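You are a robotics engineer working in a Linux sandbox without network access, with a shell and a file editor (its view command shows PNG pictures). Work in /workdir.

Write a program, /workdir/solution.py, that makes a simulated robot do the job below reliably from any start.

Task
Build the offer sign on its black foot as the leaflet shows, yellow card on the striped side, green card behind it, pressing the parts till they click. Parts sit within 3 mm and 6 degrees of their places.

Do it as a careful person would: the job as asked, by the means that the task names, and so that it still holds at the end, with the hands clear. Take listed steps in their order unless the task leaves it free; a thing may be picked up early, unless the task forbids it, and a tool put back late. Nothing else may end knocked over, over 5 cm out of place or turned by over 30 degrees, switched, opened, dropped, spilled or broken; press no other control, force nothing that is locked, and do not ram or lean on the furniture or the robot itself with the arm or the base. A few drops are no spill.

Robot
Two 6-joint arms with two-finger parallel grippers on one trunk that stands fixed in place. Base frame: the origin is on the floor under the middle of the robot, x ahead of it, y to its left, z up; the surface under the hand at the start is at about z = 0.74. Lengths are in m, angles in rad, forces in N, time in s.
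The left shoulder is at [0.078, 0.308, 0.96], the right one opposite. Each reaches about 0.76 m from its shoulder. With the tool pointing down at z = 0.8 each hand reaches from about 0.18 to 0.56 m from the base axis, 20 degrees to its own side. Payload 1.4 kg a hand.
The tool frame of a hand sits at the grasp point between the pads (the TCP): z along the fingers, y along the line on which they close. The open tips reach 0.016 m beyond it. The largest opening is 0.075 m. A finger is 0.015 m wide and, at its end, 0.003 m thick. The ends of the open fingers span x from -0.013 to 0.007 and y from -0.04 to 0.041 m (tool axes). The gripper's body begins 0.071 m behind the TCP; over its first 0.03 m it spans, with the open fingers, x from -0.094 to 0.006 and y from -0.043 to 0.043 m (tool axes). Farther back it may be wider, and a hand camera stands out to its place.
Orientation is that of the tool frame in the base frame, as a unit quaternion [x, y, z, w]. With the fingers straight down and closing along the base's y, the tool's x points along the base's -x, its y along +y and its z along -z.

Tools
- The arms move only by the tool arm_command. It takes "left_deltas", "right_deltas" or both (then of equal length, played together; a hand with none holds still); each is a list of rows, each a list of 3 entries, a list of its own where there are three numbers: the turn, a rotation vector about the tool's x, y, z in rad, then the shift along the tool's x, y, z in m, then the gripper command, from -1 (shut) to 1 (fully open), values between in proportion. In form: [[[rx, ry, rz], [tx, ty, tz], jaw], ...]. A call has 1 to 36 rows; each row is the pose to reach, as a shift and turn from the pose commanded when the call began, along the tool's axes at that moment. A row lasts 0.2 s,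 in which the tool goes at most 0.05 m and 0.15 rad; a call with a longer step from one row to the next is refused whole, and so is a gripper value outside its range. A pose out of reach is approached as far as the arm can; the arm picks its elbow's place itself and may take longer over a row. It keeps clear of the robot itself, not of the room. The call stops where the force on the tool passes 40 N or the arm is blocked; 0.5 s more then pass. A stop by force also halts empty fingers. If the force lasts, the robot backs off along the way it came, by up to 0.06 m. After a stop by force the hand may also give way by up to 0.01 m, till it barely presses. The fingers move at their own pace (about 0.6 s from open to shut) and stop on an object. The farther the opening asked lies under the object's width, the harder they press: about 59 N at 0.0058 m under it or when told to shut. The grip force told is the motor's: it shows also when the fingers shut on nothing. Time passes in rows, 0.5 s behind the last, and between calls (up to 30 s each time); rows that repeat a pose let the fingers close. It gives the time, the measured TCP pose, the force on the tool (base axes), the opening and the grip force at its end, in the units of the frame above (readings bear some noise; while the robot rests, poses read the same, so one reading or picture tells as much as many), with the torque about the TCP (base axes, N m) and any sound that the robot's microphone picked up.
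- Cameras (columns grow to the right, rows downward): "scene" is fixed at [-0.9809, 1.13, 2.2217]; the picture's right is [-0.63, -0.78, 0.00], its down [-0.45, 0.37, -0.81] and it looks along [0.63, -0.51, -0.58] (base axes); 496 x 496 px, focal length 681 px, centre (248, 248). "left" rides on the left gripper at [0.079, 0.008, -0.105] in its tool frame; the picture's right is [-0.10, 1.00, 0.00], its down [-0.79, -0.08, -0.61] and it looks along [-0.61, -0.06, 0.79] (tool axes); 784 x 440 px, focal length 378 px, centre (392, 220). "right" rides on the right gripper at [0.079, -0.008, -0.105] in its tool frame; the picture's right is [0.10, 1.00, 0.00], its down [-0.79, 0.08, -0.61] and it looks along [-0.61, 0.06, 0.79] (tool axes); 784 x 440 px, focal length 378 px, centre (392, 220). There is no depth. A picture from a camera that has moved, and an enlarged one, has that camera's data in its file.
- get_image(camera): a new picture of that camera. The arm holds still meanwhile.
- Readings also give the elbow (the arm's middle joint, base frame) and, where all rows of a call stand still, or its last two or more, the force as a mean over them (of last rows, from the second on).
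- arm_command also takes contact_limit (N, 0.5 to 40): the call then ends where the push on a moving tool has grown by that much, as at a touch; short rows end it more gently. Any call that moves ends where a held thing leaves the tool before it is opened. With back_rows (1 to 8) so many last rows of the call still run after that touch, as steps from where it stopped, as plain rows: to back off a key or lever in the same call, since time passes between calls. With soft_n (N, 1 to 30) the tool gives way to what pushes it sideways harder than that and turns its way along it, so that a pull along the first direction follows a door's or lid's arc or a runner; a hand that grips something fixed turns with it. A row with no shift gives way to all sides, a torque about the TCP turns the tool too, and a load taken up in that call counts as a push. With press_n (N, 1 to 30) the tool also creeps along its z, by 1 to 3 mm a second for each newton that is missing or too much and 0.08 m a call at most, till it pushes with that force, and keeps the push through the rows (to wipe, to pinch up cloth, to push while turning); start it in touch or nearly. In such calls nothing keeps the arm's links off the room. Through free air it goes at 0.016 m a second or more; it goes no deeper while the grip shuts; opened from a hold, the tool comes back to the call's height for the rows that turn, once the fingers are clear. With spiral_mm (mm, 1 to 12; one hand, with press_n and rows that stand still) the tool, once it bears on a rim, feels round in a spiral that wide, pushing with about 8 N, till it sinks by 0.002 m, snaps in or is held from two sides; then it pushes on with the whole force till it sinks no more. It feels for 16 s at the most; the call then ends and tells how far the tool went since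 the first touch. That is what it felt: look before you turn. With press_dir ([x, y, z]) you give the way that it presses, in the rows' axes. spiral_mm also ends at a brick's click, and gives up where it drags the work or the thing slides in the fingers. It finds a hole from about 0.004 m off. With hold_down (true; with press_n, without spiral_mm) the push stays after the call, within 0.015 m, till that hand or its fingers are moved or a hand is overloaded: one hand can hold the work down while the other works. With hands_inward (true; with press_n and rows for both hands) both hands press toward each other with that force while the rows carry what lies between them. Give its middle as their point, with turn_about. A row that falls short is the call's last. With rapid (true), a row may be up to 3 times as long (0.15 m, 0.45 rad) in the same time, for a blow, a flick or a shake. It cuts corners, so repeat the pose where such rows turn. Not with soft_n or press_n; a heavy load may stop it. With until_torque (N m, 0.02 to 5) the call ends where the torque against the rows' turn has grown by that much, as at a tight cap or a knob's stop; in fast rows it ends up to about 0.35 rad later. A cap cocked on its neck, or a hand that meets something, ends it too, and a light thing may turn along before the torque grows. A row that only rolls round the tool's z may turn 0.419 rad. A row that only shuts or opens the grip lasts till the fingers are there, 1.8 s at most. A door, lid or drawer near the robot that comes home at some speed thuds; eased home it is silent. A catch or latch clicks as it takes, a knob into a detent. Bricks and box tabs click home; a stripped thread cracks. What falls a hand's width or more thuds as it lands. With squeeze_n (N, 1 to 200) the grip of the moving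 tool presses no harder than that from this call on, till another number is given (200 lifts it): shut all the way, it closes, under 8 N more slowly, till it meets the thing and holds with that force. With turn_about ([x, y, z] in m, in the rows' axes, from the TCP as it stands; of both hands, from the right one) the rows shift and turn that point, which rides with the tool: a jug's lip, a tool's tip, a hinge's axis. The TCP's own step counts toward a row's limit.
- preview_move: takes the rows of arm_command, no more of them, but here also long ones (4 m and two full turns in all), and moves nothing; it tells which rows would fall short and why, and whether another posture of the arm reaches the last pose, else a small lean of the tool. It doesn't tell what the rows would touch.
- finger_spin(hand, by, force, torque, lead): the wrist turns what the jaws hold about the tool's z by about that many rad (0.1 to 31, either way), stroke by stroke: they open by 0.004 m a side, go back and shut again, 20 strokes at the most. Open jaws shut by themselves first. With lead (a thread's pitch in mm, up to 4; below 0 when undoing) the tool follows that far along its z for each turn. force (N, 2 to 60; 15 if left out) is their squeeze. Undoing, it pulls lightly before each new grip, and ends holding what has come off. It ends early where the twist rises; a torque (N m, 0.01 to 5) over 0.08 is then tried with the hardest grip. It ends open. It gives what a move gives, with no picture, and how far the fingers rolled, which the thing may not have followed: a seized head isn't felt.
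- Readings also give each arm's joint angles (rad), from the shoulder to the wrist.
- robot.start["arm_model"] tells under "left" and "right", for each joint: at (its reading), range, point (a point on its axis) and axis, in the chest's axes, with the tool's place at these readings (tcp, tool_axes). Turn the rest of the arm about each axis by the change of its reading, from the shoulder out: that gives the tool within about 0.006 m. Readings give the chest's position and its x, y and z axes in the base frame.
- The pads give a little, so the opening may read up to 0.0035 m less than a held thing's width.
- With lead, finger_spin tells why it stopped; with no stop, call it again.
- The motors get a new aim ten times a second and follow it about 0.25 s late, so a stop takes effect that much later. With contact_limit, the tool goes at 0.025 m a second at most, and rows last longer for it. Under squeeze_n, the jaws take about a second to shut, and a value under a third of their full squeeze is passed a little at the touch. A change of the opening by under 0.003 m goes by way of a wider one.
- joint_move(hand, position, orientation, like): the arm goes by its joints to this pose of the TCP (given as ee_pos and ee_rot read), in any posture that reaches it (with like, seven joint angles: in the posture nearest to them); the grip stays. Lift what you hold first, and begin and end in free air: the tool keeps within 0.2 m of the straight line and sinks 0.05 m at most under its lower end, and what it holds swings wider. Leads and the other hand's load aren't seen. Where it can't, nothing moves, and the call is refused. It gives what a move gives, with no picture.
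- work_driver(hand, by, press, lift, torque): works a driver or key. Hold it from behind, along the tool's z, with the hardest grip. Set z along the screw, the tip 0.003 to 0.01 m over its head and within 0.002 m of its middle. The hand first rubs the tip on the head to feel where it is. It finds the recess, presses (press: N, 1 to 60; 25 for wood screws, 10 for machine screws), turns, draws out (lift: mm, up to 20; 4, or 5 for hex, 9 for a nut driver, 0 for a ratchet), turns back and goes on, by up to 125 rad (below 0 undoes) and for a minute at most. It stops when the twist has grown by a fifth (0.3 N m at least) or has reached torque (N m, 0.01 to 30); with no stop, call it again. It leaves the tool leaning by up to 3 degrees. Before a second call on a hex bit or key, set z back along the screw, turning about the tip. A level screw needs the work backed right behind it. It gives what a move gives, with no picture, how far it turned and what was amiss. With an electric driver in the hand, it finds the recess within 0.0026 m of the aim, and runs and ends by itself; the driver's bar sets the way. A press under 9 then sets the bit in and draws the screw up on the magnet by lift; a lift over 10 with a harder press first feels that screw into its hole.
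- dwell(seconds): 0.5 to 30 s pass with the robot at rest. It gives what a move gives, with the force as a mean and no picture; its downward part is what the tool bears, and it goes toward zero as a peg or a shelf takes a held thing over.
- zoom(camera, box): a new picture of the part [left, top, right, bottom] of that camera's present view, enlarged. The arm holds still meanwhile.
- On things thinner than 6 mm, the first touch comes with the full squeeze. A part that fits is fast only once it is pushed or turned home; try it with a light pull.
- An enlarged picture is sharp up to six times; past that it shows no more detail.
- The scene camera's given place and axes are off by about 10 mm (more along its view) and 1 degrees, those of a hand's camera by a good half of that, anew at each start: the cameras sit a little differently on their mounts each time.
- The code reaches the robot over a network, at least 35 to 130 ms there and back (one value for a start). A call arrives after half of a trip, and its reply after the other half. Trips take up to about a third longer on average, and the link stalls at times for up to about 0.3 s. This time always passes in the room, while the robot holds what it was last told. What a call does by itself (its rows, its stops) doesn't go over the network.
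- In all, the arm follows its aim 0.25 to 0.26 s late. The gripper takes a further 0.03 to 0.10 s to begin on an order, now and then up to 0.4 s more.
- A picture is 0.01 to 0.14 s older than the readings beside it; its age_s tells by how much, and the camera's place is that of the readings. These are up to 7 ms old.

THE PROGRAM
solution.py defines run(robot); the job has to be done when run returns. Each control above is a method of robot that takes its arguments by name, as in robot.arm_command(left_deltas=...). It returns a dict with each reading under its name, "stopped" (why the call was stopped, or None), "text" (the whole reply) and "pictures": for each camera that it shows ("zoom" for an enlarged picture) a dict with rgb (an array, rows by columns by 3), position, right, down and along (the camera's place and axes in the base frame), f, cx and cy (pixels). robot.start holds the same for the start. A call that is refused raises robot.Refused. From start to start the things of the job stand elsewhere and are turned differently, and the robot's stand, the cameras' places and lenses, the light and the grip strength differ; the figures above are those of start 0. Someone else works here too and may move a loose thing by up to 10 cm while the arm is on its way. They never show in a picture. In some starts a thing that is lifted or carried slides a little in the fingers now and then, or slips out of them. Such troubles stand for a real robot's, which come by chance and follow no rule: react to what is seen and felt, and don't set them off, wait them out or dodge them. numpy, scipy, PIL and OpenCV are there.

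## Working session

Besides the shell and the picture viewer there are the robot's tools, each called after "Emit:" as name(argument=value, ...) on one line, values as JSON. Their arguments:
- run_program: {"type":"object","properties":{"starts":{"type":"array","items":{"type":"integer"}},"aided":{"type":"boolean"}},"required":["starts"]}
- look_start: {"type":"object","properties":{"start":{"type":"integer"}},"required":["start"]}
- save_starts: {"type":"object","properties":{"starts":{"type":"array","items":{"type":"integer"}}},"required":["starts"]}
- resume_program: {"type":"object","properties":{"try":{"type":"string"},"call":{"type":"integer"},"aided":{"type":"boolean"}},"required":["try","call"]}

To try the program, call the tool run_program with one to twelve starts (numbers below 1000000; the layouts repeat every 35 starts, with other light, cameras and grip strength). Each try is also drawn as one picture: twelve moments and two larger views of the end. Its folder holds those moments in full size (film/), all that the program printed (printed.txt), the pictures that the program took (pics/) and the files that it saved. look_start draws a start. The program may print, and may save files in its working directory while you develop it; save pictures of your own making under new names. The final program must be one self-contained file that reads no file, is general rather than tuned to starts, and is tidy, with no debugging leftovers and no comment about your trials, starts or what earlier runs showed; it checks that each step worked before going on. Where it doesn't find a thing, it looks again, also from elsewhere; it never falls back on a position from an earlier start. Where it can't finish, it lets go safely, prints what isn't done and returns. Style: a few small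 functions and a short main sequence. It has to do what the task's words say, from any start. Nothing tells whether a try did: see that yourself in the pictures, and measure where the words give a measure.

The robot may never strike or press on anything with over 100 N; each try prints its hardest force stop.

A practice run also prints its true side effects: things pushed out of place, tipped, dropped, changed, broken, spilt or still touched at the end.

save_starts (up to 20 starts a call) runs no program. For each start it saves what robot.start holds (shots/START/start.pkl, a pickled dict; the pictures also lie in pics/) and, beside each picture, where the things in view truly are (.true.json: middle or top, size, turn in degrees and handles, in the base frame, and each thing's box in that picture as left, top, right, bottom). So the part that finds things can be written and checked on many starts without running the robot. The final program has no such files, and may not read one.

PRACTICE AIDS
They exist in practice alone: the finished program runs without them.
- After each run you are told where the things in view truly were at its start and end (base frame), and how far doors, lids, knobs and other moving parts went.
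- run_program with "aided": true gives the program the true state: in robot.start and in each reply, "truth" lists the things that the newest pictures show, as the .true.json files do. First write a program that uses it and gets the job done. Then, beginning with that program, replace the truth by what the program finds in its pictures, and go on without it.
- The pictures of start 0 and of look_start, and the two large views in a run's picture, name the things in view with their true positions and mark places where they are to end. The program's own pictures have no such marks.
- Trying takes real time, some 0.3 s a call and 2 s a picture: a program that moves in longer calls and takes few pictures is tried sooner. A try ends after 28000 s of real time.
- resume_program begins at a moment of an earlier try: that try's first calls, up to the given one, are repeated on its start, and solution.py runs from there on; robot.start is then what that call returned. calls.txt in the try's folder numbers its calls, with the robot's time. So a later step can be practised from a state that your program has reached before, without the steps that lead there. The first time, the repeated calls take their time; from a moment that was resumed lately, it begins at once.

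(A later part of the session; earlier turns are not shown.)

```bash
cd /workdir && cat src/h_plan.py
```

```text
# ---------------------------------------------------------------- planning

JAW_ROOM = 0.022
ARM_ROOM = 0.015
WAY_IN = 0.055
# goal, turn: where the part can be set in this grip, if anywhere, and in which symmetric turn; axial: the hand comes along its fingers.
Grasp = collections.namedtuple('Grasp', 'cost name side grip width turn goal axial', defaults=(None, None, None, np.eye(4), None, False))


def find_path(world, fixtures, side, goal):
    """Joint angles to pass on the way to the goal. Near its ends the path may come as close to things as they do."""
    start, scene = world.joints[side], world.scene()
    load = {name: inv(world.where(side)) @ scene.pop(name) for name in list(scene) if world.carrier(name) == side}
    things, robot = placed(scene) + fixtures, world.arm(OTHER[side])

    def probe(q):
        bodies = world.arm(side, q)
        tool = bodies[2][1]
        bodies += placed({name: tool @ T for name, T in load.items()})
        return min(clearance(bodies, things), clearance(bodies, robot, 0.04) - ARM_ROOM), tool
    ends = [probe(start), probe(goal)]
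    if ends[1][0] < -0.012:
        raise Trouble(f'there is no room for the {side} arm')

    def shortfall(path):
        worst = 0.0
        for a, b in zip([start] + path, path):
            for q in np.linspace(a, b, int(abs(b - a) @ (30, 30, 20, 16, 14, 7)) + 3)[1:]:
                free, tool = probe(q)
                worst = max(worst, min([0.02] + [least - 0.002 + 0.2 * gap(tool, end)[0] for least, end in ends]) - free)
                if worst > best[0]:
                    return worst
        return worst

    def lifted(height):
        return [world.joints_for(side, raised(T, max(0.0, height - T[2, 3]))).clip(JOINT_LOW + 0.05, JOINT_HIGH - 0.05) for _, T in ends]
    random, best = np.random.default_rng(0), (0.006, None)
    heights = np.arange(min(T[2, 3] for _, T in ends) + 0.03, 1.16, 0.03)
    paths = [[]] + [lifted(z) for z in heights] + [[a, HOME[side], b] for a, b in map(lifted, heights[::2])]
    for _ in range(150):
        a, b = lifted(random.uniform(0.8, 1.15))
        paths.append([a, ((a + b) / 2 + random.normal(0, 0.3, 6)).clip(JOINT_LOW + 0.1, JOINT_HIGH - 0.1), b])
    for k, path in enumerate(paths):
        worst = shortfall(path + [goal])
        if worst <= best[0]:
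            best = (worst, path + [goal])
        if worst <= 0:
            break
    log('  path', side, k, len(paths), round(best[0] / MM, 1))  #D
    if best[1] is None:
        raise Trouble(f'no free way for the {side} arm')
    return best[1]


def strain(world, side, tools):
    """How awkward these tool poses are for the arm's joints; infinite out of reach."""
    q = world.joints_for(side, tools)
    cost = 2 * np.exp(-room(q).clip(0) / 0.15) + (q[..., 4] / (55 * DEG)) ** 2 + 8 * np.exp(-((q[..., 2] - FOREARM_SKEW) / 0.3) ** 2)
    return np.where(room(q) > 0.04, cost, np.inf)


def posture_cost(world, side, tools, lift):
    """The strain at these tool poses and over them; a tool that leans a little forward is best."""
    lean = np.arctan2(-tools[..., 2, 0], -tools[..., 2, 2])
    return ((lean - 25 * DEG) / (35 * DEG)) ** 2 + 40 * tools[..., 2, 1] ** 2 + strain(world, side, tools) + strain(world, side, raised(tools, lift))


def crowding_cost(rig, side, tool, width, bodies):
    """How near the arm comes to things with its tool there; infinite if it touches."""
    world = rig.world
    arm = world.arm(side, world.joints_for(side, tool), width)
    fingers, rest = clearance(arm[:2], bodies), clearance(arm[2:], bodies + rig.room) - 0.002
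    if min(fingers, rest, clearance(arm[:2], rig.room) + 0.5 * MM) < 0.8 * MM:
        return np.inf
    guarded = [world.arm(side, world.joints_for(side, raised(tool, z)), OPEN, as_read=True) for z in (0, 0.04) if tool[0, 3] < 0.33]
    trunk = min([clearance(arm[:3], rig.room[1:2]) for arm in guarded], default=0.03) - 0.005
    return 4 * np.exp(-fingers / 0.003) + 4 * np.exp(-rest / 0.006) + 4 * np.exp(-trunk / 0.005) if trunk > 0 else np.inf


def pick_costs(rig, scene, name, side, grips, costs):
    """The costs of these grips where the part lies now, with more for crowded ones and for those that were tried before."""
    for grasp in rig.tried:
        if (grasp.name, grasp.side) == (name, side):
            costs = costs + 1.5 * (np.sum(grips.poses[:, :3, :3] * grasp.grip[:3, :3], (1, 2)) > 2.96)
    for k in np.flatnonzero(costs < 30):
        costs[k] += crowding_cost(rig, side, scene[name] @ grips.poses[k], min(OPEN, grips.widths[k] + JAW_ROOM), placed(scene))
    return np.where(costs < 30, costs, np.inf)


def grip_costs(rig, scene, name):
    """For each hand, the cost of taking the part from above in each grip that can set it."""
    grips = PARTS[name].grips
    return {side: pick_costs(rig, scene, name, side, grips, grips.costs + posture_cost(rig.world, side, scene[name] @ grips.poses, 0.03)) for side in SIDES}


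def place_costs(rig, name, side, goals):
    """The cost of each symmetric turn and grip at these goals, by reach alone."""
    part = PARTS[name]
    return posture_cost(rig.world, side, (goals[..., None, :, :] @ part.turns)[..., None, :, :] @ part.grips.poses, max(0.03, part.clear + 0.015))


def plan_grasp(rig, scene, name, goal, picks=None):
    """The cheapest way to take a part from where it stands to a goal; its cost is infinite if there is none."""
    part, bodies, best = PARTS[name], placed(scene | {name: goal}), Grasp(np.inf, name)
    for side, costs in (picks or grip_costs(rig, scene, name)).items():
        costs = costs + place_costs(rig, name, side, goal)
        for turn, k in zip(*np.unravel_index(np.argsort(costs, None), costs.shape)):
            if costs[turn, k] >= best.cost:
                break
            grip, width = part.grips.poses[k], part.grips.widths[k]
            cost = costs[turn, k] + crowding_cost(rig, side, raised(goal, part.short) @ part.turns[turn] @ grip, width + 0.012, bodies)
            if cost < best.cost:
                best = Grasp(cost, name, side, grip, width, part.turns[turn], goal)
    return best


def plan_regrasp(rig, name):
    """The cheapest way to hold a part where it sits."""
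    grips, picks = PARTS[name].grips, grip_costs(rig, rig.world.scene(), name)
    side = min(SIDES, key=lambda side: picks[side].min())
    k = np.argmin(picks[side])
    return Grasp(picks[side][k], name, side, grips.poses[k], grips.widths[k])


def seat_on(foot, name):
    part = PARTS[name]
    return foot if name == 'foot' else seat_on(foot, part.mate) @ part.seat


def free_spots(rig, scene, name):
    """Upright poses on the bare table with room round the part, and how crowded each is."""
    shape, others = SHAPES[name], placed({other: T for other, T in scene.items() if other != name})
    x, y = np.mgrid[0.15:0.7:0.005, -0.45:0.45:0.005]
    cells = np.stack([x, y, np.full_like(x, TABLE)], -1)
    points = cells.reshape(-1, 3)
    bare = cv2.medianBlur(open_table(rig, points).reshape(x.shape).astype(np.uint8), 5)
    free = cv2.distanceTransform(np.pad(bare, 1), cv2.DIST_L2, 3)[1:-1, 1:-1] * 0.005 + 0.01
    for other, T in others:
        hull = cv2.convexHull(np.round((apply(T, other.corners)[:, 1::-1] - cells[0, 0, 1::-1]) / 0.005).astype(np.int32))
        free = np.minimum(free, cv2.distanceTransform(cv2.fillConvexPoly(np.ones_like(bare), hull, 0), cv2.DIST_L2, 3) * 0.005)
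    spots = np.array([yawed(yaw * DEG, cell) for cell in cells[20:80:3, 30:150:3].reshape(-1, 3) for yaw in range(0, 360, 15)])
    (x0, y0, _), (x1, y1, _) = shape.corners.min(0), shape.corners.max(0)
    cover = np.array([(a, b, 0, 1) for a in np.linspace(x0, x1, 7) for b in np.linspace(y0, y1, 5)])
    at = np.round(((spots @ cover.T)[:, :2] - cells[0, 0, :2, None]) / 0.005).astype(int)
    least = free[at[:, 0].clip(0, x.shape[0] - 1), at[:, 1].clip(0, x.shape[1] - 1)].min(1)
    return spots[least > 0.022], 8 * np.exp(-least[least > 0.022] / 0.02)


def in_the_way(scene, name, goal):
    """Whether something stands in the straight, low way of the part to the goal."""
    start, others = raised(scene[name], 0.02), placed({other: T for other, T in scene.items() if other != name})
    step = to_twist(inv(scene[name]) @ goal)
    return clearance([(SHAPES[name], start @ from_twist(step * share)) for share in np.linspace(0.1, 0.9, 9)], others) < 0.015


def plan_foot(rig):
    """A move of the foot to where all parts are easiest to set, or None if it may as well stay."""
    scene = rig.world.scene()
    picks = {name: grip_costs(rig, scene, name) for name in PARTS}
    spots, costs = free_spots(rig, scene, 'foot')
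    costs += 8 * norm(spots[:, :2, 3] - scene['foot'][:2, 3]) + 15 * norm(spots[:, :2, 3] - (0.4, 0))
    shortlist = np.argsort(costs)[:1200]
    spots, costs = spots[shortlist], costs[shortlist]
    rough = costs.copy()
    for name in PARTS:
        by_hand = [(picks[name][side] + place_costs(rig, name, side, seat_on(spots, name))).min((1, 2)) for side in SIDES]
        rough += np.minimum(np.min(by_hand, 0), 200 if name == 'foot' else 25)

    def building_cost(foot):
        now, total = scene | {'foot': foot}, 0.0
        for name in STEPS:
            total += min(plan_grasp(rig, now, name, seat_on(foot, name)).cost, 25 if name in BEACONS else 60)
            now[name] = seat_on(foot, name)
            if name == 'frame':
                total += min(plan_grasp(rig, now, name, now[name]).cost, 60)
        return total
    best = (building_cost(scene['foot']) + 15 * norm(scene['foot'][:2, 3] - (0.4, 0)) - 3, None)
    log('  foot stays', round(best[0], 1))  #D
    for _ in range(min(6, len(spots))):
        k = np.argmin(rough)
        move = plan_grasp(rig, scene, 'foot', spots[k], picks['foot'])
        total = costs[k] + move.cost + building_cost(spots[k]) + 12 * in_the_way(scene, 'foot', spots[k])
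        log('  foot to', spots[k][:2, 3].round(3), round(np.arctan2(spots[k][1, 0], spots[k][0, 0]) / DEG), round(rough[k], 1), round(total, 1))  #D
        best = min(best, (total, move), key=lambda item: item[0])
        rough[(norm(spots[:, :3, 3] - spots[k, :3, 3]) < 0.04) & (spots[:, :3, 0] @ spots[k, :3, 0] > 0.9)] = np.inf
    return best[1]


def plan_meeting(rig, giver, seat):
    """Where the part in the giver's grasp is best handed over, and the other hand's grasp: one that can set it, if there is any."""
    world, name, part, side = rig.world, giver.name, PARTS[giver.name], OTHER[giver.side]
    random, scene = np.random.default_rng(len(rig.tried)), placed(world.scene(name))
    places = np.tile(np.eye(4), (12000, 1, 1))
    places[:, :3, :3] = Rotation.from_quat(random.normal(size=(len(places), 4))).as_matrix()
    places[:, :3, 3] = random.uniform((0.3, -0.2, 0.88), (0.52, 0.2, 1.15), (len(places), 3))
    places = places @ inv(giver.grip)
    giving = sum(strain(world, giver.side, drawn_back(places @ giver.grip, way)) for way in (0, WAY_IN))
    places, giving = places[giving < 6], giving[giving < 6]
    setting = part.grips.costs + place_costs(rig, name, side, seat)
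    options = [Grasp(setting[turn, k], name, side, part.grips.poses[k], part.grips.widths[k], part.turns[turn], seat, True)
               for k, turn in enumerate(setting.argmin(0)) if setting[turn, k] < 25]
    options += [Grasp(30 + cost, name, side, grip, width, axial=True) for grip, width, cost in zip(*vars(part.pinches).values())][::3]
    best = (np.inf, None, None)
    for taker in sorted(options, key=lambda grasp: grasp.cost):
        if taker.cost + 2 > best[0]:
            break
        costs = taker.cost + giving + sum(strain(world, side, drawn_back(places @ taker.grip, way)) for way in (0, WAY_IN))
        if taker.goal is not None:
            costs += crowding_cost(rig, side, raised(seat, part.short) @ taker.turn @ taker.grip, taker.width + 0.012, scene + placed({name: seat}))
        for k in np.argsort(costs)[:6]:
            if costs[k] < best[0]:
                best = min(best, (costs[k] + meeting_cost(rig, places[k], (giver, taker), scene), places[k], taker), key=lambda item: item[0])
    return best


def meeting_cost(rig, place, grasps, scene):
    """How near two arms that hold a part at this place come to each other and to things, also as either draws back."""
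    world, cost, part = rig.world, 0.0, placed({grasps[0].name: place})
    for ways in ((0, 0), (0, WAY_IN), (WAY_IN, 0)):
        stances = [(grasp.side, world.joints_for(grasp.side, drawn_back(place @ grasp.grip, way)), min(OPEN, grasp.width + JAW_ROOM)) for grasp, way in zip(grasps, ways)]
        first, second = (world.arm(*stance) for stance in stances)
        read = [world.arm(*stance, as_read=True) for stance in stances]
        least = min(clearance(first, second), clearance(*read), clearance(first + second + part, scene + rig.room) - 0.01,
                    clearance(read[0][:4] + read[1][:4], rig.room[1:2]) - 0.005, clearance(second[2:], part), 10 * clearance(second[:2], part))
        if least < 0.006:
            return np.inf
        cost += 6 * np.exp(-least / 0.008)
    return cost


def plan_pinch(rig, name, seat):
    """A way to pick the part up however it lies, such that the other hand can take it over."""
    world, scene, found = rig.world, rig.world.scene(), []
    grips = copy.deepcopy(PARTS[name].pinches)
    rises = (scene[name] @ grips.poses)[:, 2]
    lowest = rises[:, 3] + 0.016 * rises[:, 2] - 0.005 * abs(rises[:, 0]) - np.minimum(OPEN, grips.widths + JAW_ROOM) / 2 * abs(rises[:, 1])
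    short = (TABLE + 1.8 * MM - lowest).clip(0) / np.maximum(-rises[:, 2], 0.3)
    grips.poses[:, :3, 3] -= short[:, None] * grips.poses[:, :3, 2]
    for side in SIDES:
        costs = grips.costs + np.where(short < 0.014, 400 * short, np.inf) + sum(strain(world, side, drawn_back(scene[name] @ grips.poses, way)) for way in (0, 0.03))
        costs = pick_costs(rig, scene, name, side, grips, costs)
        for k in np.argsort(costs)[:6]:
            if costs[k] < np.inf:
                grasp = Grasp(costs[k], name, side, grips.poses[k], grips.widths[k], axial=True)
                found.append((costs[k] + plan_meeting(rig, grasp, seat)[0], grasp))
                log('  pinch', side, k // 72, k % 72, round(costs[k], 1), round(found[-1][0], 1))  #D
                if found[-1][0] < costs[k] + 20:
                    break
    cost, grasp = min(found, key=lambda item: item[0], default=(np.inf, Grasp(np.inf, name)))
    return grasp._replace(cost=cost)


def plan_drag(rig, name):
    """A hand, and the ends of the stroke in which its shut fingertips drag the part clear of things and into easy reach."""
    world, shape, T = rig.world, SHAPES[name], rig.world.where(name)
    others, plumb = placed(world.scene(name)), apply(T, shape.core) + np.outer(np.linspace(0.05, 0, 100), UP)
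    tip, grounded = plumb[np.argmax(shape.distance(apply(inv(T), plumb)) < 0)], raised(T, TABLE + 0.005 - apply(T, shape.corners)[:, 2].min())
    ways = []
    for angle, length in itertools.product(np.arange(24) * 15 * DEG, (0.04, 0.07, 0.1)):
        way = apply(yawed(angle), (length, 0, 0))
        if open_table(rig, ((apply(T, shape.corners) + 1.2 * way) * (1, 1, 0) + TABLE * UP)).all():
            squeeze = clearance([(shape, pose(way * share + 3 * MM * UP) @ T) for share in (0.3, 0.6, 1)], others, 0.0)
            ways.append((8 * np.exp(-clearance([(shape, pose(way) @ grounded)], others) / 0.02) - 8000 * squeeze + 30 * norm((tip + way)[:2] - (0.36, 0)), way))
    best = (np.inf, None, None)
    for (cost, way), side, yaw, tilt in itertools.product(sorted(ways, key=lambda item: item[0])[:6], SIDES, range(-90, 91, 30), (0, 20, 40)):
        stroke = np.array([drawn_back(pointing(tip + way * share, yaw * DEG, tilt * DEG), 0.016) for share in (0, 0.5, 1)])
        if (cost := cost + strain(world, side, stroke).sum()) < best[0]:
            best = min(best, (cost + sum(crowding_cost(rig, side, tool, 0.0, others) for tool in stroke), side, stroke), key=lambda item: item[0])
    log('NOTE drag', best[:2], best[1] and best[2][:, :3, 3].round(3).tolist())  #D
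    if best[1] is None:
        raise Trouble(f'no way to get at the {name}')
    return best[1:]


def plan_watch(rig, side, points, across):
    """Joint angles from which that hand's camera sees these points well, across that direction."""
    world, target = rig.world, points.mean(0)
    mount, scene = world.local[side + ' camera'], placed(world.scene())
    others = world.arm(OTHER[side])
    views = []
    for yaw, dip, off, distance in itertools.product(range(-180, 180, 12), (18, 27, 36), (21, 42), (0.27, 0.32, 0.38, 0.45)):
        T = pointing((0, 0, 0), yaw * DEG, (90 - dip - off) * DEG)
        sight = apply(T, (-np.sin(off * DEG), 0, np.cos(off * DEG)))
        T[:3, 3] = target - distance * sight - apply(T, mount[:3, 3])
        cost = 8 * distance + abs(dip - 24) / 20 + 4 * (unit(sight[:2]) @ unit(across[:2])) ** 2
        views.append((cost, T))
    costs, tools = (np.array(column) for column in zip(*views))
    q = world.joints_for(side, tools)
    costs += np.where(room(q) > 0.08, 0.4 * norm(q - HOME[side]) + 2 * (q[:, 2] < STRETCHED), np.inf)
    best = (np.inf, HOME[side])
    for k in np.argsort(costs):
        if costs[k] >= best[0]:
            break
        arm = world.arm(side, q[k], OPEN)
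        if clearance(arm, others, 0.05) > 0.045 and clearance(arm, scene + rig.room) > 0.028:
            eye = apply(arm[2][1], mount[:3, 3])
            covered = hidden(points + 0.015 * unit(eye - points), eye, arm[:3] + others + scene, 1 * MM).mean()
            best = min(best, (costs[k] + 8 * covered, q[k]), key=lambda item: item[0])
    return best[1]
```

```bash
cd /workdir && cat src/c_parts.py src/f_rig.py
```

```text
# ---------------------------------------------------------------- the parts, the robot and the room

def frame_solids():
    solids = [block(0, 16.3, 11.8, 9.1), block(16.3, 23.8, 59.6, 9)]
    for s in (-1, 1):
        solids += [block(23.8, 98.3, 3.15, 9, s * 56.45), [circle(z, r, s * 56.3) for z, r in ((98.3, 2.3), (103, 2.3), (105.4, 1.5))]]
        solids += [[ring(z, 2.8, (9 - y) / 2, s * 50.5, k * (9 + y) / 2) for z, y in ((23.8, 5.4), (93.4, 5.4), (97.4, 7.8))] for k in (-1, 1)]
        solids += [[ring(z, 2.8, y, s * 50.5) for z, y in ((23.8, 2.3), (93.4, 2.3), (97.4, 1.2))]]
    return solids


def star_solids():
    rim = [(r * np.sin(k * 15 * DEG), 36 + r * np.cos(k * 15 * DEG)) for k, r in enumerate([27, 21] * 12)]
    return [block(0, 13.5, 12, 8)] + [plate([(0, 36), rim[k - 1], rim[k], rim[k + 1]], 2) for k in range(0, 24, 2)]


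def finger_solids(s, off=0.0):
    rings = ((16, 6.1, -3.7, 0.4, 3.1), (13, 6.2, -7.5, 0.1, 3.7), (-11.5, 6.5, -29.5, 1.1, 7.9), (-40, 6.9, -49.6, 1.7, 19.5),
             (-54, 7, -62, 1.7, 25), (-54.5, 7, -94, 1.7, 25), (-71, 7, -94, 1.7, 25))
    rings = [[(x, s * (off + y), z) for x, y in ((back, inner), (front, inner), (front, outer), (back, outer))] for z, front, back, inner, outer in rings]
    return list(zip(rings, rings[1:]))


CARD_BAND = 52.4
CARD = [block(0, 73, 52.2, 1)], [[(-s * 52.2, s, CARD_BAND), (s * 52.2, s, CARD_BAND), (s * 52.2, s, CARD_BAND - 0.6)] for s in (-1, 1)]
SHAPES = {
    'foot': Shape([block(0, 12, 60, 40), block(12, 34, 15, 15)], [loop(ring(34, 8.35, 8.35))[::-1], loop(ring(12.3, 40, 4, 0, -32.1))],
                  tint=(-1, -1, -1), bevels=[3, 0.4]),
    'stem': Shape([[ring(0, 7.6, 7.6), ring(2.4, 8, 8), ring(75, 8, 8)], [ring(75, 5.5, 5.5), ring(85.7, 5.5, 5.5), ring(88, 4.4, 4.4)]], bevels=[0.4] * 2),
    'arrow': Shape([block(0, 22, 13, 13), plate([(13, 0), (45, 0), (65.8, 10.8), (65.8, 11.2), (45, 22), (13, 22)], 2)],
                   [loop(ring(22, 8.56, 8.56))[::-1]], tint=(1, -1, 0), bevels=[0.4] * 2),
    'frame': Shape(frame_solids(), tint=(-1, -1, -1), bevels=[0.4] * 2 + [0.5, 0, 0.3, 0.3, 0.3] * 2, smooth=(3, 8)),
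    'green card': Shape(*CARD, tint=(-1, 1, 0), bevels=[0.1], light=(1, 0, 1)),
    'yellow card': Shape(*CARD, tint=(-1, 2, -1), bevels=[0.1], light=(1, 0, 1)),
    'rail': Shape([block(0, 11.5, 62.7, 9), [ring(11.5, 3.5, 3.5), ring(18, 3.5, 3.5), ring(20.3, 2.75, 2.75)]],
                  [loop(circle(11.5, 2.87, x))[::-1] for x in (-56.3, 56.3)], tint=(0, 0, 1), bevels=[0.3] * 2, inner=[1]),
    'star': Shape(star_solids(), tint=(1, 0, -1), bevels=[0.4] + [0.2] * 12),
    'block': Shape([block(0, 23.5, 65.2, 80.2)], bevels=[0.3]),
    'fingers': Shape(finger_solids(-1, 37.5) + finger_solids(1, 37.5), tint=(-1, -1, -1), smooth=range(12),
                     trusted=lambda points, along: (points[:, 2] > -36) & ((abs(along[:, 2]) > 0.2) | (points[:, 2] > 15.5))),
}
STRIPE = Shape([block(12, 12.3, 40, 4, 0, -32.1)])
FINGERS = {s: Shape(finger_solids(s)) for s in (-1, 1)}
PALM = Shape([block(-108, -59, 51, 45, -44), block(-200, -108, 30, 30, -44)], step=1)
CAMERA = Shape([block(-140, -99, 21, 25, 93), block(-129, -115, 45, 14, 30)], step=1)
LINKS = {2: Shape([block(-30, 285, 45, 42, -15)], step=2), 3: Shape([block(-50, 35, 36, 36), block(-104, -28, 34, 31, 59)], step=1.5)}
TRUNK = Shape([block(792, 858, 164, 450), block(858, 1500, 45, 45, -35)] + [block(858, 1000, 52, 52, 60, y) for y in (-300, 300)], step=4)
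TABLE_TOP = Shape([block(640, 740, 800, 1200, 600)], step=200)
LEAFLET = Shape([[ring(740, 100, 600, 100), ring(1010, 100, 600, 180)]], step=200)


class Grips:
    """Tool poses in a part's frame, from (point in mm, closing axis, width in mm, cost), at these tilts about the closing axis."""

    def __init__(self, places, tilts, short=0):
        axes = {'x': (0, 0, np.pi / 2), 'y': (0, 0, 0), 'z': (np.pi / 2, 0, 0)}
        rows = [(drawn_back(pose(np.array(point) * MM, axes[axis]) @ pointing((0, 0, 0), flip, tilt * DEG), short * MM), width * MM, cost)
                for point, axis, width, cost in places for flip in (0, np.pi) for tilt in tilts]
        self.poses, self.widths, self.costs = (np.array(column) for column in zip(*rows))


class Part:
    """How a part is held and where it goes; lengths in mm, in the part's own frame.

    grips: for setting it; pinches: for picking it up however it lies; mate, seat: the part that takes it, and where;
    turns: its symmetry; entry: how far over the seat it begins to fit tightly; clear: how far over it it is free;
    span: how far from its middle it fits; play: how exactly it is aimed; short: how far over the seat it is let go.
    """

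    def __init__(self, grips, pinches, mate=None, seat=(0, 0, 0), turns=1, entry=0, clear=0, span=8, play=0.8, short=0, snaps=True):
        self.grips, self.pinches = Grips(grips, range(-30, 76, 5)), Grips(pinches or grips, range(0, 360, 10), 8)
        self.mate, self.seat, self.snaps = mate, pose(np.array(seat) * MM), snaps
        self.turns = np.array([yawed(k * 2 * np.pi / turns) for k in range(turns)])
        self.entry, self.clear, self.span, self.play, self.short = np.array([entry, max(entry, clear), span, play, short]) * MM


def mirrored(*places):
    return [((s * x, y, z), *rest) for (x, y, z), *rest in places for s in (-1, 1)]


CARD_GRIPS = [((0, 0, 78), 'y', 2, 0)] + mirrored(((20, 0, 78), 'y', 2, 1))
CARD_PINCHES = [((0, 0, 7), 'y', 2, 0)] + mirrored(*[((45, 0, z), 'y', 2, z / 60) for z in (8, 36, 65)], *[((x, 0, 36.5), 'z', 73, 5) for x in (14, 38)])
PARTS = {
    'foot': Part([((0, 0, 32), axis, 30, 0) for axis in 'xy'], None),
    'stem': Part([((0, 0, 56), axis, 16, 0) for axis in 'xy'], [((0, 0, z), axis, 16, z / 20) for z in (12, 24, 66) for axis in 'xy'],
                 'foot', (0, 0, 16), turns=4, entry=18),
    'arrow': Part([((0, 0, 20), 'y', 26, 0), ((28, 0, 20), 'y', 4, 4)], [((37, 0, 11), 'z', 22, 0), ((44, 0, 11), 'y', 4, 0), ((0, 0, 11), 'y', 26, 3)],
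                  'stem', (0, 0, 18), entry=57, clear=70, play=0.45, snaps=False),
    'frame': Part([((0, 0, 29), 'y', 18, 0)] + mirrored(((6, 0, 29), 'y', 18, 0.8), ((54, 0, 88), 'y', 18, 7), ((53.6, 0, 80), 'x', 12, 6)),
                  [((0, 0, 8), 'x', 23.6, 1)] + mirrored(((53.6, 0, 45), 'x', 12, 0), ((53.6, 0, 80), 'x', 12, 1), ((54, 0, 45), 'y', 18, 0), ((33, 0, 20), 'z', 7.5, 1)),
                  'stem', (0, 0, 75), turns=2, entry=13, span=5.5),
    'green card': Part(CARD_GRIPS, CARD_PINCHES, 'frame', (0, 3.85, 23.8), turns=2, entry=74, clear=82, span=30, snaps=False),
    'yellow card': Part(CARD_GRIPS, CARD_PINCHES, 'frame', (0, -3.85, 23.8), turns=2, entry=74, clear=82, span=30, short=13, snaps=False),
    'rail': Part([((0, 0, 18.2), 'y', 18, 0)] + mirrored(((42, 0, 19), 'y', 18, 9)), mirrored(((42, 0, 5.75), 'y', 18, 0), ((42, 0, 5.75), 'z', 11.5, 0)),
                 'frame', (0, 0, 98.3), turns=2, entry=7.2, span=40),
    'star': Part([((0, 0, 20), 'y', 16, 0), ((0, 0, 38), 'y', 4, 4), ((0, 0, 52), 'y', 4, 6), ((0, 0, 40), 'x', 54, 8)],
                 [((0, 0, 6), 'x', 24, 0), ((0, 0, 6), 'y', 16, 1), ((0, 0, 36), 'x', 54, 2), ((0, 0, 52), 'y', 4, 1)],
                 'rail', (0, 0, 11.5), turns=2, entry=8.8, span=3.5),
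}
STEPS = list(PARTS)[1:]
ON_BLOCK = {'green card': ((0, -0.0585, 0.006), spread(1, 0.7, 0.5, 2.5, 0.5, 1)), 'yellow card': ((0, -0.0135, 0.006), spread(1, 0.7, 0.5, 2.5, 0.5, 1)),
            'frame': ((0, 0.05, 0.0235), spread(0.7, 0.7, 0.5, 0.7, 0.7, 2))}


# ---------------------------------------------------------------- arms and cameras

OPEN = 0.075
GOOD_FIT = 0.52
STRETCHED = 0.75
HOME = {side: solve_arm(side, pointing((0.25, s * 0.44, 1.03), -s * 45 * DEG, 15 * DEG)) for side, s in zip(SIDES, (1, -1))}


def tool_reading(reply, side):
    return pose(reply[side + '_ee_pos'], Rotation.from_quat(reply[side + '_ee_rot']).as_rotvec())


def merit(fits):
    return np.average([fit.score for fit in fits], weights=[fit.share + 0.01 for fit in fits])


class Rig:
    """The robot's arms and hand cameras, and what they have found out."""

    def __init__(self, robot):
        self.robot, self.world, self.catches = robot, World(), 0
        self.room = [(TABLE_TOP, np.eye(4)), (TRUNK, np.eye(4))]
        self.note(robot.start)
        self.aim, self.jaw = dict(self.world.joints), dict.fromkeys(SIDES, OPEN)
        self.weight, self.axial = dict.fromkeys(SIDES, 0.0), dict.fromkeys(SIDES, False)
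        self.lens, self.views, self.tried, self.holding, self.last_seen = {}, [], [], None, {}
        for side in SIDES:
            data = robot.start['pictures'][side]
            self.lens[side] = Picture(side, data)
            self.world.put(side + ' camera', side, inv(tool_reading(robot.start, side)) @ camera_pose(data), spread(4, 4, 7, 0.6, 0.6, 0.6))
            self.world.put('fingers', side, np.eye(4), spread(0.2, 0.2, 0.2, 0.1, 0.1, 0.1))
            self.measure([self.lens[side]], 'fingers')
        self.world.forget('fingers')

    def note(self, reply):
        for side in SIDES:
            self.world.read(side, solve_arm(side, tool_reading(reply, side)), reply[side + '_gripper_width'])
        return self.listen(reply)

    def listen(self, reply):
        """Counts the catches that are shut: one snaps as it takes and pops as it lets go."""
        text = reply['text']
        self.catches += text.count('snap') + text.count('click') - text.count('pop')
        return reply

    def drive(self, side, path, pace=0.04, hold=0):
        """Plays a path of commanded joint angles, at most pace a row. A stretched arm gets more time to come to rest."""
        rows = []
        for a, b in zip([self.aim[side]] + path, path):
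            poses = [links(side, q)[-1] for q in np.linspace(a, b, 9)]
            length, angle = 8 * np.max([gap(*pair) for pair in zip(poses, poses[1:])], 0)
            rows += list(np.linspace(a, b, int(1.05 * max(length / pace, angle / 0.13)) + 2)[1:])
        rows += rows[-1:] * (hold + 5 * (rows[-1][2] < STRETCHED))
        for k in range(0, len(rows), 36):
            back, jaw = inv(links(side, self.aim[side])[-1]), float(2 * self.jaw[side] / OPEN - 1)
            twists = [to_twist(back @ links(side, q)[-1]).tolist() for q in rows[k:k + 36]]
            self.world.stir(side, rows[k:k + 36])
            reply = self.note(self.robot.arm_command(**{side + '_deltas': [[x[3:], x[:3], jaw] for x in twists]}))
            self.aim[side] = rows[k:k + 36][-1]
            if reply['stopped'] or 'out of reach' in reply['text']:
                self.aim[side] = self.world.joints[side]
                if 'left the tool' in reply['text']:
                    self.lose(self.held(side))
                raise Trouble(f'the {side} arm was stopped: {reply["stopped"] or "out of reach"}')

    def pushing(self, side, q, force, point=None):
        """The command under which the soft arm stays at q while its tool pushes upward with this force."""
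        frames = links(side, q)
        return q + joint_torques(frames, force * UP, frames[-1, :3, 3] if point is None else point) / STIFFNESS

    def joints_for(self, side, T):
        q = self.world.joints_for(side, T).clip(JOINT_LOW, JOINT_HIGH)
        if gap(self.world.true_links(side, q)[-1], T)[0] > 0.008:
            raise Trouble(f'the {side} arm cannot reach there')
        return self.pushing(side, q, self.weight[side])

    def glide(self, side, goal, pace=0.015):
        """Moves the tool along a straight line."""
        start = self.world.where(side)
        step = to_twist(inv(start) @ goal)
        shares = np.linspace(0, 1, int(norm(step[:3]) / 0.03) + 2)[1:]
        self.drive(side, [self.joints_for(side, start @ from_twist(step * s)) for s in shares], pace, hold=1)

    def settle(self, name, goal, within):
        """Corrects the command until the hand, or the part in it, is at the goal in spite of the joints' friction."""
        world, side = self.world, self.world.carrier(name)
        for k in range(9):
            now = world.where(name)
            q = world.joints_for(side, goal @ inv(now) @ world.where(side))
            miss = now[:3, 3] - goal[:3, 3]
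            log('    settle', (miss / MM).round(2), round(gap(now, goal)[1] / DEG, 2))  #D
            if max(norm(miss * (1, 1, 0.35)), 0.06 * gap(now, goal)[1]) < within * (1 + k / 8):
                break
            if gap(links(side, self.aim[side])[3], links(side, self.pushing(side, world.joints[side], self.weight[side]))[3])[0] > 0.012:
                raise Trouble(f'the {side} arm is up against something')
            self.drive(side, [(self.aim[side] + 0.7 * (q - world.joints[side])).clip(JOINT_LOW, JOINT_HIGH)], 0.01)

    def grip(self, side, width):
        if width != self.jaw[side]:
            self.jaw[side] = width
            self.drive(side, [self.aim[side]], hold=3)

    def held(self, side):
        return next((name for name in PARTS if self.world.base.get(name) == side), None)

    def lose(self, name):
        self.last_seen.update({thing: T for thing, T in self.world.scene().items() if name in self.world.stack(thing)})
        self.world.forget(name)

    def obstacles(self):
        """The room, and the sign and the block at their last known places while they are being looked for."""
        lost = [root for root in ('foot', 'block') if root not in self.world.base]
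        return self.room + placed({name: T for name, T in self.last_seen.items() if self.world.stack(name)[0] in lost})

    def travel(self, side, goal, pace=0.04):
        """Goes to these joint angles along a path that keeps clear of all that is known."""
        if abs(goal - self.world.joints[side]).max() > 0.02:
            path = find_path(self.world, self.obstacles(), side, goal)
            self.drive(side, [self.pushing(side, q, self.weight[side]) for q in path], pace, hold=3)

    def shoot(self, side, points=None):
        """A picture from that hand, enlarged round these points if there are any."""
        lens = self.lens[side]
        at = np.array([(0, 0), lens.size]) if points is None else lens.pixels(apply(inv(self.world.where(side + ' camera')), points)).clip(0, lens.size)
        half = lens.size / 2 * np.clip(((np.ptp(at, axis=0) + 14) / lens.size).max(), 1 / 6, 1)
        middle = ((at.min(0) + at.max(0)) / 2).clip(half, lens.size - half)
        if half[0] < 0.42 * lens.size[0]:
            data = self.listen(self.robot.zoom(camera=side, box=[round(v) for v in np.r_[middle - half, middle + half]]))['pictures']['zoom']
        else:
            data = self.listen(self.robot.get_image(camera=side))['pictures'][side]
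        return Picture(side, data)

    def screens(self, side, name):
        """What may hide the thing from that hand's camera, in the camera's frame and with a margin."""
        if name == 'fingers':
            return []
        world = self.world
        groups = ((placed(world.scene(name)), 0.0), (world.arm(side)[:3] + world.arm(OTHER[side]) + self.room[1:2], 1.2 * MM))
        back = inv(world.where(side + ' camera'))
        return [([(shape, back @ T) for shape, T in bodies], grow) for bodies, grow in groups]

    def fit(self, picture, name):
        T, doubt, _ = self.world.between(picture.side + ' camera', name)
        return locate(picture, SHAPES[name], T, doubt, self.screens(picture.side, name))

    def absorb(self, pictures, name):
        """Fits a thing to each picture in turn and learns from the fits that are good."""
        fits = []
        for picture in pictures:
            if fit := self.fit(picture, name):
                show(self, picture, name, fit)  #D
                fit.good = fit.quality > GOOD_FIT and fit.surprise < 35
                fits.append(fit)
                if fit.good:
                    self.world.learn(picture.side + ' camera', name, fit)
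        return fits

    def measure(self, pictures, name, slack=None):
        """True if the pictures show the thing, False if they do not, None if it would be out of their view.

        With slack it may have shifted by about that much.
        """
        state, before = vars(self.world), copy.deepcopy(vars(self.world))
        fits = self.absorb(pictures, name)
        if slack is not None and any(fit.share > 0.3 and (fit.quality < GOOD_FIT + 0.08 or fit.surprise > 22) for fit in fits):
            unshifted = dict(state)
            state.update(before)
            self.world.loosen(name, slack)
            wide = self.absorb([fit.outline.picture for fit in sorted(fits, key=lambda fit: -fit.share)], name)
            if any(fit.share > 0.3 and fit.quality > GOOD_FIT + 0.08 for fit in wide) and merit(wide) > merit(fits) + 0.06:
                log('  shifted', name)  #D
                fits = wide
            else:
                state.update(unshifted)
        return any(fit.good for fit in fits) if fits else None
```

```bash
cd /workdir && cat src/g_find.py; cat dev/build.py dev/tail.py dev/sum.py
```

```text
# ---------------------------------------------------------------- finding things

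# Bounds on log(red/green), log(green/blue) and log(green), all against the table's.
COLOURS = {'yellow': ((-0.3, 0.5, -0.4), (0.08, 9, 9)), 'white': ((-0.33, -0.4, 0.03), (-0.1, -0.13, 9)), 'red': ((0.5, -0.5, -9), (9, 0.2, 9)),
           'orange': ((0.22, 0.3, -9), (9, 9, 9)), 'green': ((-9, -0.02, -0.8), (-0.35, 9, 9)), 'black': ((-0.6, -0.7, -9), (-0.05, -0.1, -0.55)),
           'table': ((-0.12, -0.15, -0.8), (0.12, 0.2, 0.35))}
HUES = dict(zip(PARTS, ('black', 'white', 'red', 'black', 'green', 'yellow', 'white', 'orange')))
# By which patch a thing is spotted: its colour, its middle (mm) and its usual area as seen (square mm).
BEACONS = {'foot': ('yellow', (0, -32, 12), 450), 'arrow': ('red', (18, 0, 12), 1000), 'star': ('orange', (0, 0, 30), 1100),
           'block': ('green', (0, -58, 42), 1500), 'rail': ('white', (0, 0, 10), 2000), 'stem': ('white', (0, 0, 83), 200)}
# Where the hands look from: x, y to the hand's own side, z, yaw inward and tilt.
LOOKOUTS = ((0.27, 0.14, 1.04, 10, 12), (0.23, 0.15, 1.0, 12, -3), (0.31, 0.14, 1.09, 8, 24), (0.3, 0.33, 1.05, 30, 15),
            (0.38, 0.13, 1.03, -5, 15), (0.3, 0.3, 1.03, -10, 8), (0.42, 0.28, 1.03, 50, 15), (0.25, 0.3, 1.0, 30, -3))
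ON_TABLE = spread(1, 1, 0.3, 0.1, 0.1, 1)
STANDING = spread(12, 12, 0.3, 0.1, 0.1, 10)
FALLEN = spread(6, 6, 8, 6, 6, 6)


def colour_masks(picture):
    level = np.log(picture.rgb + 4)
    hue = np.dstack([level[..., 0] - level[..., 1], level[..., 1] - level[..., 2], level[..., 1]])
    brown = hue[((hue[..., :2] > (0.06, 0.1)) & (hue[..., :2] < (0.45, 0.6))).all(2) & (hue[..., 2] > 3.5)]
    if len(brown) > 500:
        hue -= np.median(brown[brown[:, 2] > np.percentile(brown[:, 2], 75) - 0.35], 0)
    return {name: ((hue > low) & (hue < high)).all(2) for name, (low, high) in COLOURS.items()}


def patches(rig, picture, masks, name):
    """Where patches of the thing's colour and size lie, likeliest first."""
    colour, middle, usual = BEACONS[name]
    camera, known = rig.world.where(picture.side + ' camera'), placed(rig.world.scene(name))
    mask = cv2.morphologyEx(masks[colour].astype(np.uint8), cv2.MORPH_CLOSE, np.ones((3, 3)))
    _, _, stats, centres = cv2.connectedComponentsWithStats(mask)
    found = []
    for count, ray in zip(stats[1:, 4], picture.rays(centres[1:]) @ camera[:3, :3].T):
        depth = (TABLE + middle[2] * MM - camera[2, 3]) / min(ray[2], -0.01)
        place, odd = camera[:3, 3] + depth * ray, abs(np.log(count * (depth / picture.f / MM) ** 2 / usual))
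        if odd < 1.7 and 0.14 < place[0] < 0.8 and abs(place[1]) < 0.5 and not hidden(place[None], camera[:3, 3], known, 1 * MM)[0]:
            found.append((odd, place))
    return [place for _, place in sorted(found, key=lambda item: item[0])[:8]]


def ground_points(camera, picture, pixels, height=0.0):
    """Where the rays through these pixels come down to this height over the table."""
    rays = picture.rays(pixels) @ camera[:3, :3].T
    return camera[:3, 3] + rays * (TABLE + height - camera[2, 3]) / np.minimum(rays[..., 2:], -0.01)


def strays(rig, picture, masks, name, near):
    """The pixels of the largest patches of the part's colour near that place that belong to no known thing."""
    world, square = rig.world, np.ones((3, 3))
    camera, bare = world.where(picture.side + ' camera'), masks['table'].astype(np.uint8)
    top = cv2.fillConvexPoly(np.zeros_like(bare), cv2.convexHull(np.argwhere(cv2.erode(bare, square, iterations=4))[:, ::-1].astype(np.int32)), 1)
    y, x = np.nonzero(cv2.dilate(top, square, iterations=12) & masks[HUES[name]])
    points = ground_points(camera, picture, np.c_[x, y])
    known = placed(world.scene('block', *['foot'] * (name != 'frame'))) + world.arm(picture.side)[:3] + world.arm(OTHER[picture.side]) + rig.room[2:]
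    known += [(STRIPE, T) for thing, T in world.scene().items() if thing == 'foot']
    keep = norm(points[:, :2] - near[:2]) < 0.35
    keep[keep] = ~hidden(points[keep], camera[:3, 3], known, 3 * MM)
    mask = np.zeros_like(bare)
    mask[y[keep], x[keep]] = 1
    mask = cv2.morphologyEx(mask, cv2.MORPH_OPEN, square[:2, :2])
    count, labels = cv2.connectedComponents(cv2.dilate(mask, square, iterations=3))
    found = [np.argwhere((labels == k) & (mask > 0))[:, ::-1] for k in range(1, count)]
    return sorted([patch for patch in found if len(patch) > 80], key=lambda patch: norm(ground_points(camera, picture, patch.mean(0))[:2] - near[:2]) - 0.003 * len(patch) ** 0.5)[:3]


def lying_poses(rig, picture, masks, name, patch):
    """Poses, found by a random search, in which the part would rest on something and cover the patch but no bare table."""
    shape, random, camera = SHAPES[name], np.random.default_rng(0), rig.world.where(picture.side + ' camera')
    dots = np.vstack([shape.corners[ConvexHull(shape.corners).vertices], random.choice(shape.dots, 50)]) - shape.centre
    ways = np.array([(np.cos(a), np.sin(a)) for a in np.arange(24) * 15 * DEG]).T
    extents = random.choice(patch, 60) @ ways
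    inland = cv2.distanceTransform(cv2.erode(masks['table'].astype(np.uint8), np.ones((2, 2))), cv2.DIST_L2, 3)
    outside = np.ones(inland.shape, np.uint8)
    outside[patch[:, 1], patch[:, 0]] = 0
    offshore, coloured = cv2.distanceTransform(outside, cv2.DIST_L2, 3), dots[:, 2] + shape.centre[2] < (CARD_BAND * MM if 'card' in name else 1)
    props = placed({thing: T for thing, T in rig.world.scene().items() if thing in ('foot', 'block')})

    def judge(guesses):
        turned = dots @ Rotation.from_quat(guesses[:, :4]).as_matrix().transpose(0, 2, 1)
        lift = guesses[:, 6].clip(0, 0.025)
        height = lift - turned[..., 2].min(1)
        middles = ground_points(camera, picture, guesses[:, 4:6], height[:, None])
        points = turned + middles[:, None]
        afloat = np.min([lift] + [prop.distance(apply(inv(T), points.reshape(-1, 3))).reshape(len(lift), -1).min(1) for prop, T in props], 0)
        at = picture.pixels(apply(inv(camera), points)).clip(0, picture.size - 1)
        x, y = np.round(at).astype(int).transpose(2, 0, 1)
        spilt = inland[y, x].clip(0, 15).mean(1) + offshore[y, x][:, coloured].clip(0, 8).mean(1)
        left_out = (extents - (at @ ways).max(1)[:, None]).max(2)
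        return spilt + 2 * left_out.clip(0, 15).mean(1) + 4 * height + 100 * abs(afloat), middles
    guesses = np.c_[unit(random.normal(size=(1500, 4))), random.normal(patch.mean(0), 10, (1500, 2)), random.normal(0, 0.015, 1500)]
    costs = judge(guesses)[0]
    for step in np.geomspace(1, 0.08, 70):
        trials = guesses + step * random.normal(size=guesses.shape) * (0.12, 0.12, 0.12, 0.12, 8, 8, 0.005)
        trial_costs = judge(trials)[0]
        guesses, costs = np.where((trial_costs < costs)[:, None], trials, guesses), np.minimum(costs, trial_costs)
        best = np.argsort(costs)[:max(150, int(0.95 * len(costs)))]
        guesses, costs = guesses[best], costs[best]
    poses = []
    for guess, middle in zip(guesses, judge(guesses)[1]):
        T = pose(middle, Rotation.from_quat(guess[:4]).as_rotvec()) @ pose(-shape.centre)
        if len(poses) < 40 and all(gap(T @ turn, other)[1] > 8 * DEG for other in poses for turn in PARTS[name].turns):
            poses.append(T)
    return poses


def likely_poses(rig, picture, masks, name):
    """Groups of poses at which to look for the thing, each with its slack."""
    world, last, groups = rig.world, rig.last_seen.get(name), []
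    if name in BEACONS:
        yaws = np.arange(0, 360 / (len(PARTS[name].turns) if name in PARTS else 1), 15) * DEG
        groups += [([yawed(yaw, place) @ pose(-np.array(BEACONS[name][1]) * MM) for yaw in yaws], STANDING) for place in patches(rig, picture, masks, name)]
    if name not in STEPS and last is not None:
        steps = np.arange(-2, 3)
        groups.append(([pose((0.045 * x, 0.045 * y, 0)) @ last @ yawed(15 * DEG * turn) for x, y, turn in itertools.product(steps, steps, steps)], STANDING))
    if name in STEPS and last is not None:
        groups += [(lying_poses(rig, picture, masks, name, patch), FALLEN) for patch in strays(rig, picture, masks, name, last[:3, 3])]
        homes = [(PARTS[name].mate, PARTS[name].seat)] + [('block', pose(place)) for thing, (place, _) in ON_BLOCK.items() if thing == name]
        groups += [([world.where(base) @ local], FALLEN / 2) for base, local in homes if base in world.scene()]
    return groups


def has_hue(wide, masks, name, fit):
    """Whether the wide picture shows the thing's colour along the inside of this fit's outline."""
    outline = fit.outline
    x, y = np.round(wide.pixels(outline.picture.rays(outline.pixels)) - 2 * outline.normals).astype(int).clip(0, wide.size - 1).T
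    log('    hue', name, round(fit.quality, 2), round(fit.share, 2), name in HUES and round(masks[HUES[name]][y, x].mean(), 2))  #D
    return name not in HUES or masks[HUES[name]][y, x].mean() > 0.15


def arrow_upside_down(fit):
    """The arrow's shape is the same either way up, but only its front bears a label."""
    facing = unit(inv(fit.T)[:3, 3])[1]
    x, z = np.mgrid[22:42, 8:15]
    green = fit.outline.picture.colours(fit.outline.picture.pixels(apply(fit.T, np.dstack([x, 0 * x, z]) * MM)))[..., 1]
    log('  label', round(facing, 2), round(np.log(green + 10).std(), 2), round(fit.share, 2))  #D
    return fit.share > 0.9 and abs(facing) > 0.3 and (np.log(green + 10).std() > 0.2) == (facing > 0)


def recognise(rig, picture, name, starts, slack, fitting):
    """The fitting fit of the thing near any of these poses that most edges speak for, and the pose that it began from."""
    world, camera, ranked, fits = rig.world, picture.side + ' camera', [], []
    screens = rig.screens(picture.side, name)
    for T in starts:
        world.put(name, None, T, slack)
        seen, doubt, _ = world.between(camera, name)
        outline = Outline(picture, SHAPES[name], seen, screens)
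        if outline.count > 20 and outline.share > 0.5:
            ranked.append((guesses(picture, outline, seen, doubt, most=3)[0][0], T))
    for _, T in sorted(ranked, key=lambda item: -item[0])[:5 if slack is STANDING else 12]:
        world.put(name, None, T, slack)
        fits.append((rig.fit(picture, name), T))
    world.forget(name)
    return max([(fit, T) for fit, T in fits if fit and fit.share > 0.6 and fitting(fit)], key=lambda item: (item[0].score - 0.4) * item[0].outline.count, default=(None, None))


def spot(rig, picture, masks, name):
    """Tries the thing's likely poses in the picture, and the best of them again in enlarged ones."""
    world, side, shape, tried, checked = rig.world, picture.side, SHAPES[name], [], []
    fitting = functools.partial(has_hue, picture, masks, name)
    for starts, slack in likely_poses(rig, picture, masks, name):
        fit, T = recognise(rig, picture, name, starts, slack, fitting)
        log('  patch', name, len(starts), starts[0][:3, 3].round(3), fit and (round(fit.quality, 2), round(fit.share, 2)))  #D
        if fit and fit.quality > GOOD_FIT - 0.05:
            tried.append((fit.score, [start for start in starts if slack is FALLEN or gap(start, T)[0] < 0.08], slack, world.where(side + ' camera') @ fit.T))
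    for _, starts, slack, T in sorted(tried, key=lambda item: -item[0])[:3]:
        close = rig.shoot(side, apply(T, (shape.corners - shape.centre) * 1.3 + shape.centre))
        fit, _ = recognise(rig, close, name, starts + [T], slack, fitting)
        log('  close', name, len(starts), fit and (round(fit.quality, 2), round(fit.share, 2)))  #D
        if fit and fit.quality > GOOD_FIT + 0.06:
            checked.append((fit.quality + 0.03 * (slack is STANDING), fit, slack))
            if name not in rig.last_seen or fit.quality > 0.72:
                break
    if checked:
        _, fit, slack = max(checked, key=lambda item: item[0])
        T = world.where(side + ' camera') @ fit.T
        if slack is STANDING:
            T = yawed(np.arctan2(T[1, 0], T[0, 0]), (*T[:2, 3], TABLE))
        if name == 'arrow' and name in rig.last_seen and arrow_upside_down(fit):
            T = T @ pose(2 * shape.centre * UP, (np.pi, 0, 0))
        world.put(name, None, T, 2 * slack)
        if not rig.measure([fit.outline.picture], name):
            world.forget(name)


def find(rig, names):
    """Looks from one lookout after the other, with each hand at least once, until these things are found."""
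    world = rig.world
    for name in names:
        rig.lose(name)
    for x, y, z, yaw, tilt in LOOKOUTS:
        for side, s in (('right', -1), ('left', 1)):
            lookout = solve_arm(side, pointing((x, s * y, z), -s * yaw * DEG, tilt * DEG))
            if clearance(world.arm(side, lookout), placed(world.scene()) + rig.obstacles()) < 0.015:
                continue
            if clearance(world.arm(side, lookout), world.arm(OTHER[side]), 0.05) < 0.04:
                rig.travel(OTHER[side], HOME[OTHER[side]])
            rig.travel(side, lookout)
            picture = rig.shoot(side)
            masks = colour_masks(picture)
            rig.views.append((picture, masks['table'], world.joints[side]))
            for name in BEACONS:
                if name in world.scene() and (fit := rig.fit(picture, name)) and fit.share > 0.7:
                    rig.measure([picture], name)
            for name in names:
                if name not in world.base:
                    spot(rig, picture, masks, name)
        if len(rig.views) >= 4 and all(name in world.base for name in names):
            return
    raise Trouble('could not find the ' + ' and the '.join(name for name in names if name not in world.base))


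def open_table(rig, points):
    """Which of these points were seen to be bare table, or lie behind a known thing."""
    world, bare = rig.world, np.zeros(len(points), bool)
    for picture, mask, q in rig.views:
        camera = world.true_links(picture.side, q)[-1] @ world.local[picture.side + ' camera']
        at = picture.pixels(apply(inv(camera), points))
        x, y = np.round(at).astype(int).clip(0, picture.size - 1).T
        bare |= picture.inside(at) & (mask[y, x] | hidden(points, camera[:3, 3], placed(world.scene()), 4 * MM))
    return bare


import glob,sys
s=''.join(open(f).read() for f in sorted(glob.glob('/workdir/src/[a-y]_*.py')))
if 'final' in sys.argv: s=''.join(l for l in s.splitlines(True) if not l.rstrip().endswith('#D'))
else: s+=open('/workdir/dev/tail.py').read()
open('/workdir/solution.py','w').write(s);compile(s,'s','exec');print(s.count('\n'),'lines')


# ---- development only
import pickle, time, traceback
np.set_printoptions(precision=3, suppress=True, linewidth=200)
CALLS, LINES, LAST, SHOWN = [], [], {}, []
def log(*a):
    LINES.append(f'[{len(CALLS)}] ' + ' '.join(str(x) for x in a))
def show(rig, picture, name, fit):
    log('    fit', picture.side[0], f'f{picture.f:.0f}', name, fit and f'q{fit.quality:.2f} sh{fit.share:.2f} n{fit.outline.count} su{fit.surprise:.0f} e{rig.world.joints[picture.side][2]:.2f}')
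    if 'KEEP' in globals() and fit: SHOWN.append((len(CALLS), picture, name, fit.outline.pixels, fit.quality))
class Tap:
    def __init__(s, robot):
        s.r, s.start, s.Refused = robot, robot.start, robot.Refused
    def __getattr__(s, name):
        def call(**k):
            r = getattr(s.r, name)(**k)
            LAST.update(r)
            CALLS.append((name, k, {a: ({c: {x: y for x, y in p.items() if x != 'rgb'} for c, p in b.items()} if a == 'pictures' else b) for a, b in r.items()}))
            extra = [l for l in r['text'].split('\n') if not l.startswith(('time_s', 'left_', 'right_', 'chest', 'left joints', 'right joints'))]
            if name == 'arm_command' and (extra or r['stopped']): log('TEXT', r['stopped'], extra)
            return r
        return call
real_run = run
def run(robot):
    t0 = time.process_time()
    try:
        real_run(Tap(robot))
    except Exception:
        log(traceback.format_exc()); print('CRASH', traceback.format_exc()[-300:])
    log('cpu', round(time.process_time() - t0))
    if 'KEEP' not in globals():
        open('log.txt', 'w').write('\n'.join(LINES) + '\n')
        pickle.dump((robot.start, CALLS), open('calls.pkl', 'wb'))
"""sum.py N: short account of the last N runs"""
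import sys,glob,re,os
runs=[a for a in sys.argv[1:] if not a.isdigit()] or sorted(glob.glob('/workdir/runs/*'),key=os.path.getmtime)[-int(sys.argv[1]):]
for d in sorted(runs):
    out=[];pecks=0;lines=open(d+'/log.txt').read().split('\n');first=None
    for l in lines:
        m=re.match(r'\[(\d+)\] +(.*)',l)
        if not m:
            if 'Error' in l or 'Trouble:' in l: out.append('!!'+l[:110])
            continue
        c,t=m[1],m[2]
        if t.startswith('STEP'):
            w=re.match(r'STEP (.*?) ([\d.]+) (\w)\w+ \[(.*)\] (-?\d+)',t);out.append(f'| {w[1][:5]}@{c} {w[2]}{w[3]}{w[5]}');pecks=0;first=None
        elif t.startswith('sink'):
            h=t.split()[1];first=first or h;pecks+=h==first
        elif t.startswith('SET'): out.append(f'x{pecks}')
        elif t.startswith('press') and float(t.split()[1])>5: out.append('P'+t.split()[1])
        elif t.startswith('shifted'): out.append(f'~{t[8:13]}@{c}')
        elif t.startswith(('TROUBLE','NOTE')): out.append(f'\n   <{c} {t[:130]}>')
        elif t.startswith('TEXT') and not re.fullmatch(r"TEXT None \[('heard: snap'|'heard: thud'|'stops so far[^']*'|, )*\]",t): out.append(f'\n   <{c} {t[5:150]}>')
        elif t.startswith('gripped foot'): out.append('footmove')
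        elif t.startswith('path') and float(t.split()[-1])>0: out.append(f'tight{t.split()[-1]}@{c}')
        elif t.startswith('cpu'): out.append(f'| {c} calls cpu {t[4:]}')
    print(os.path.basename(d),' '.join(out))
```

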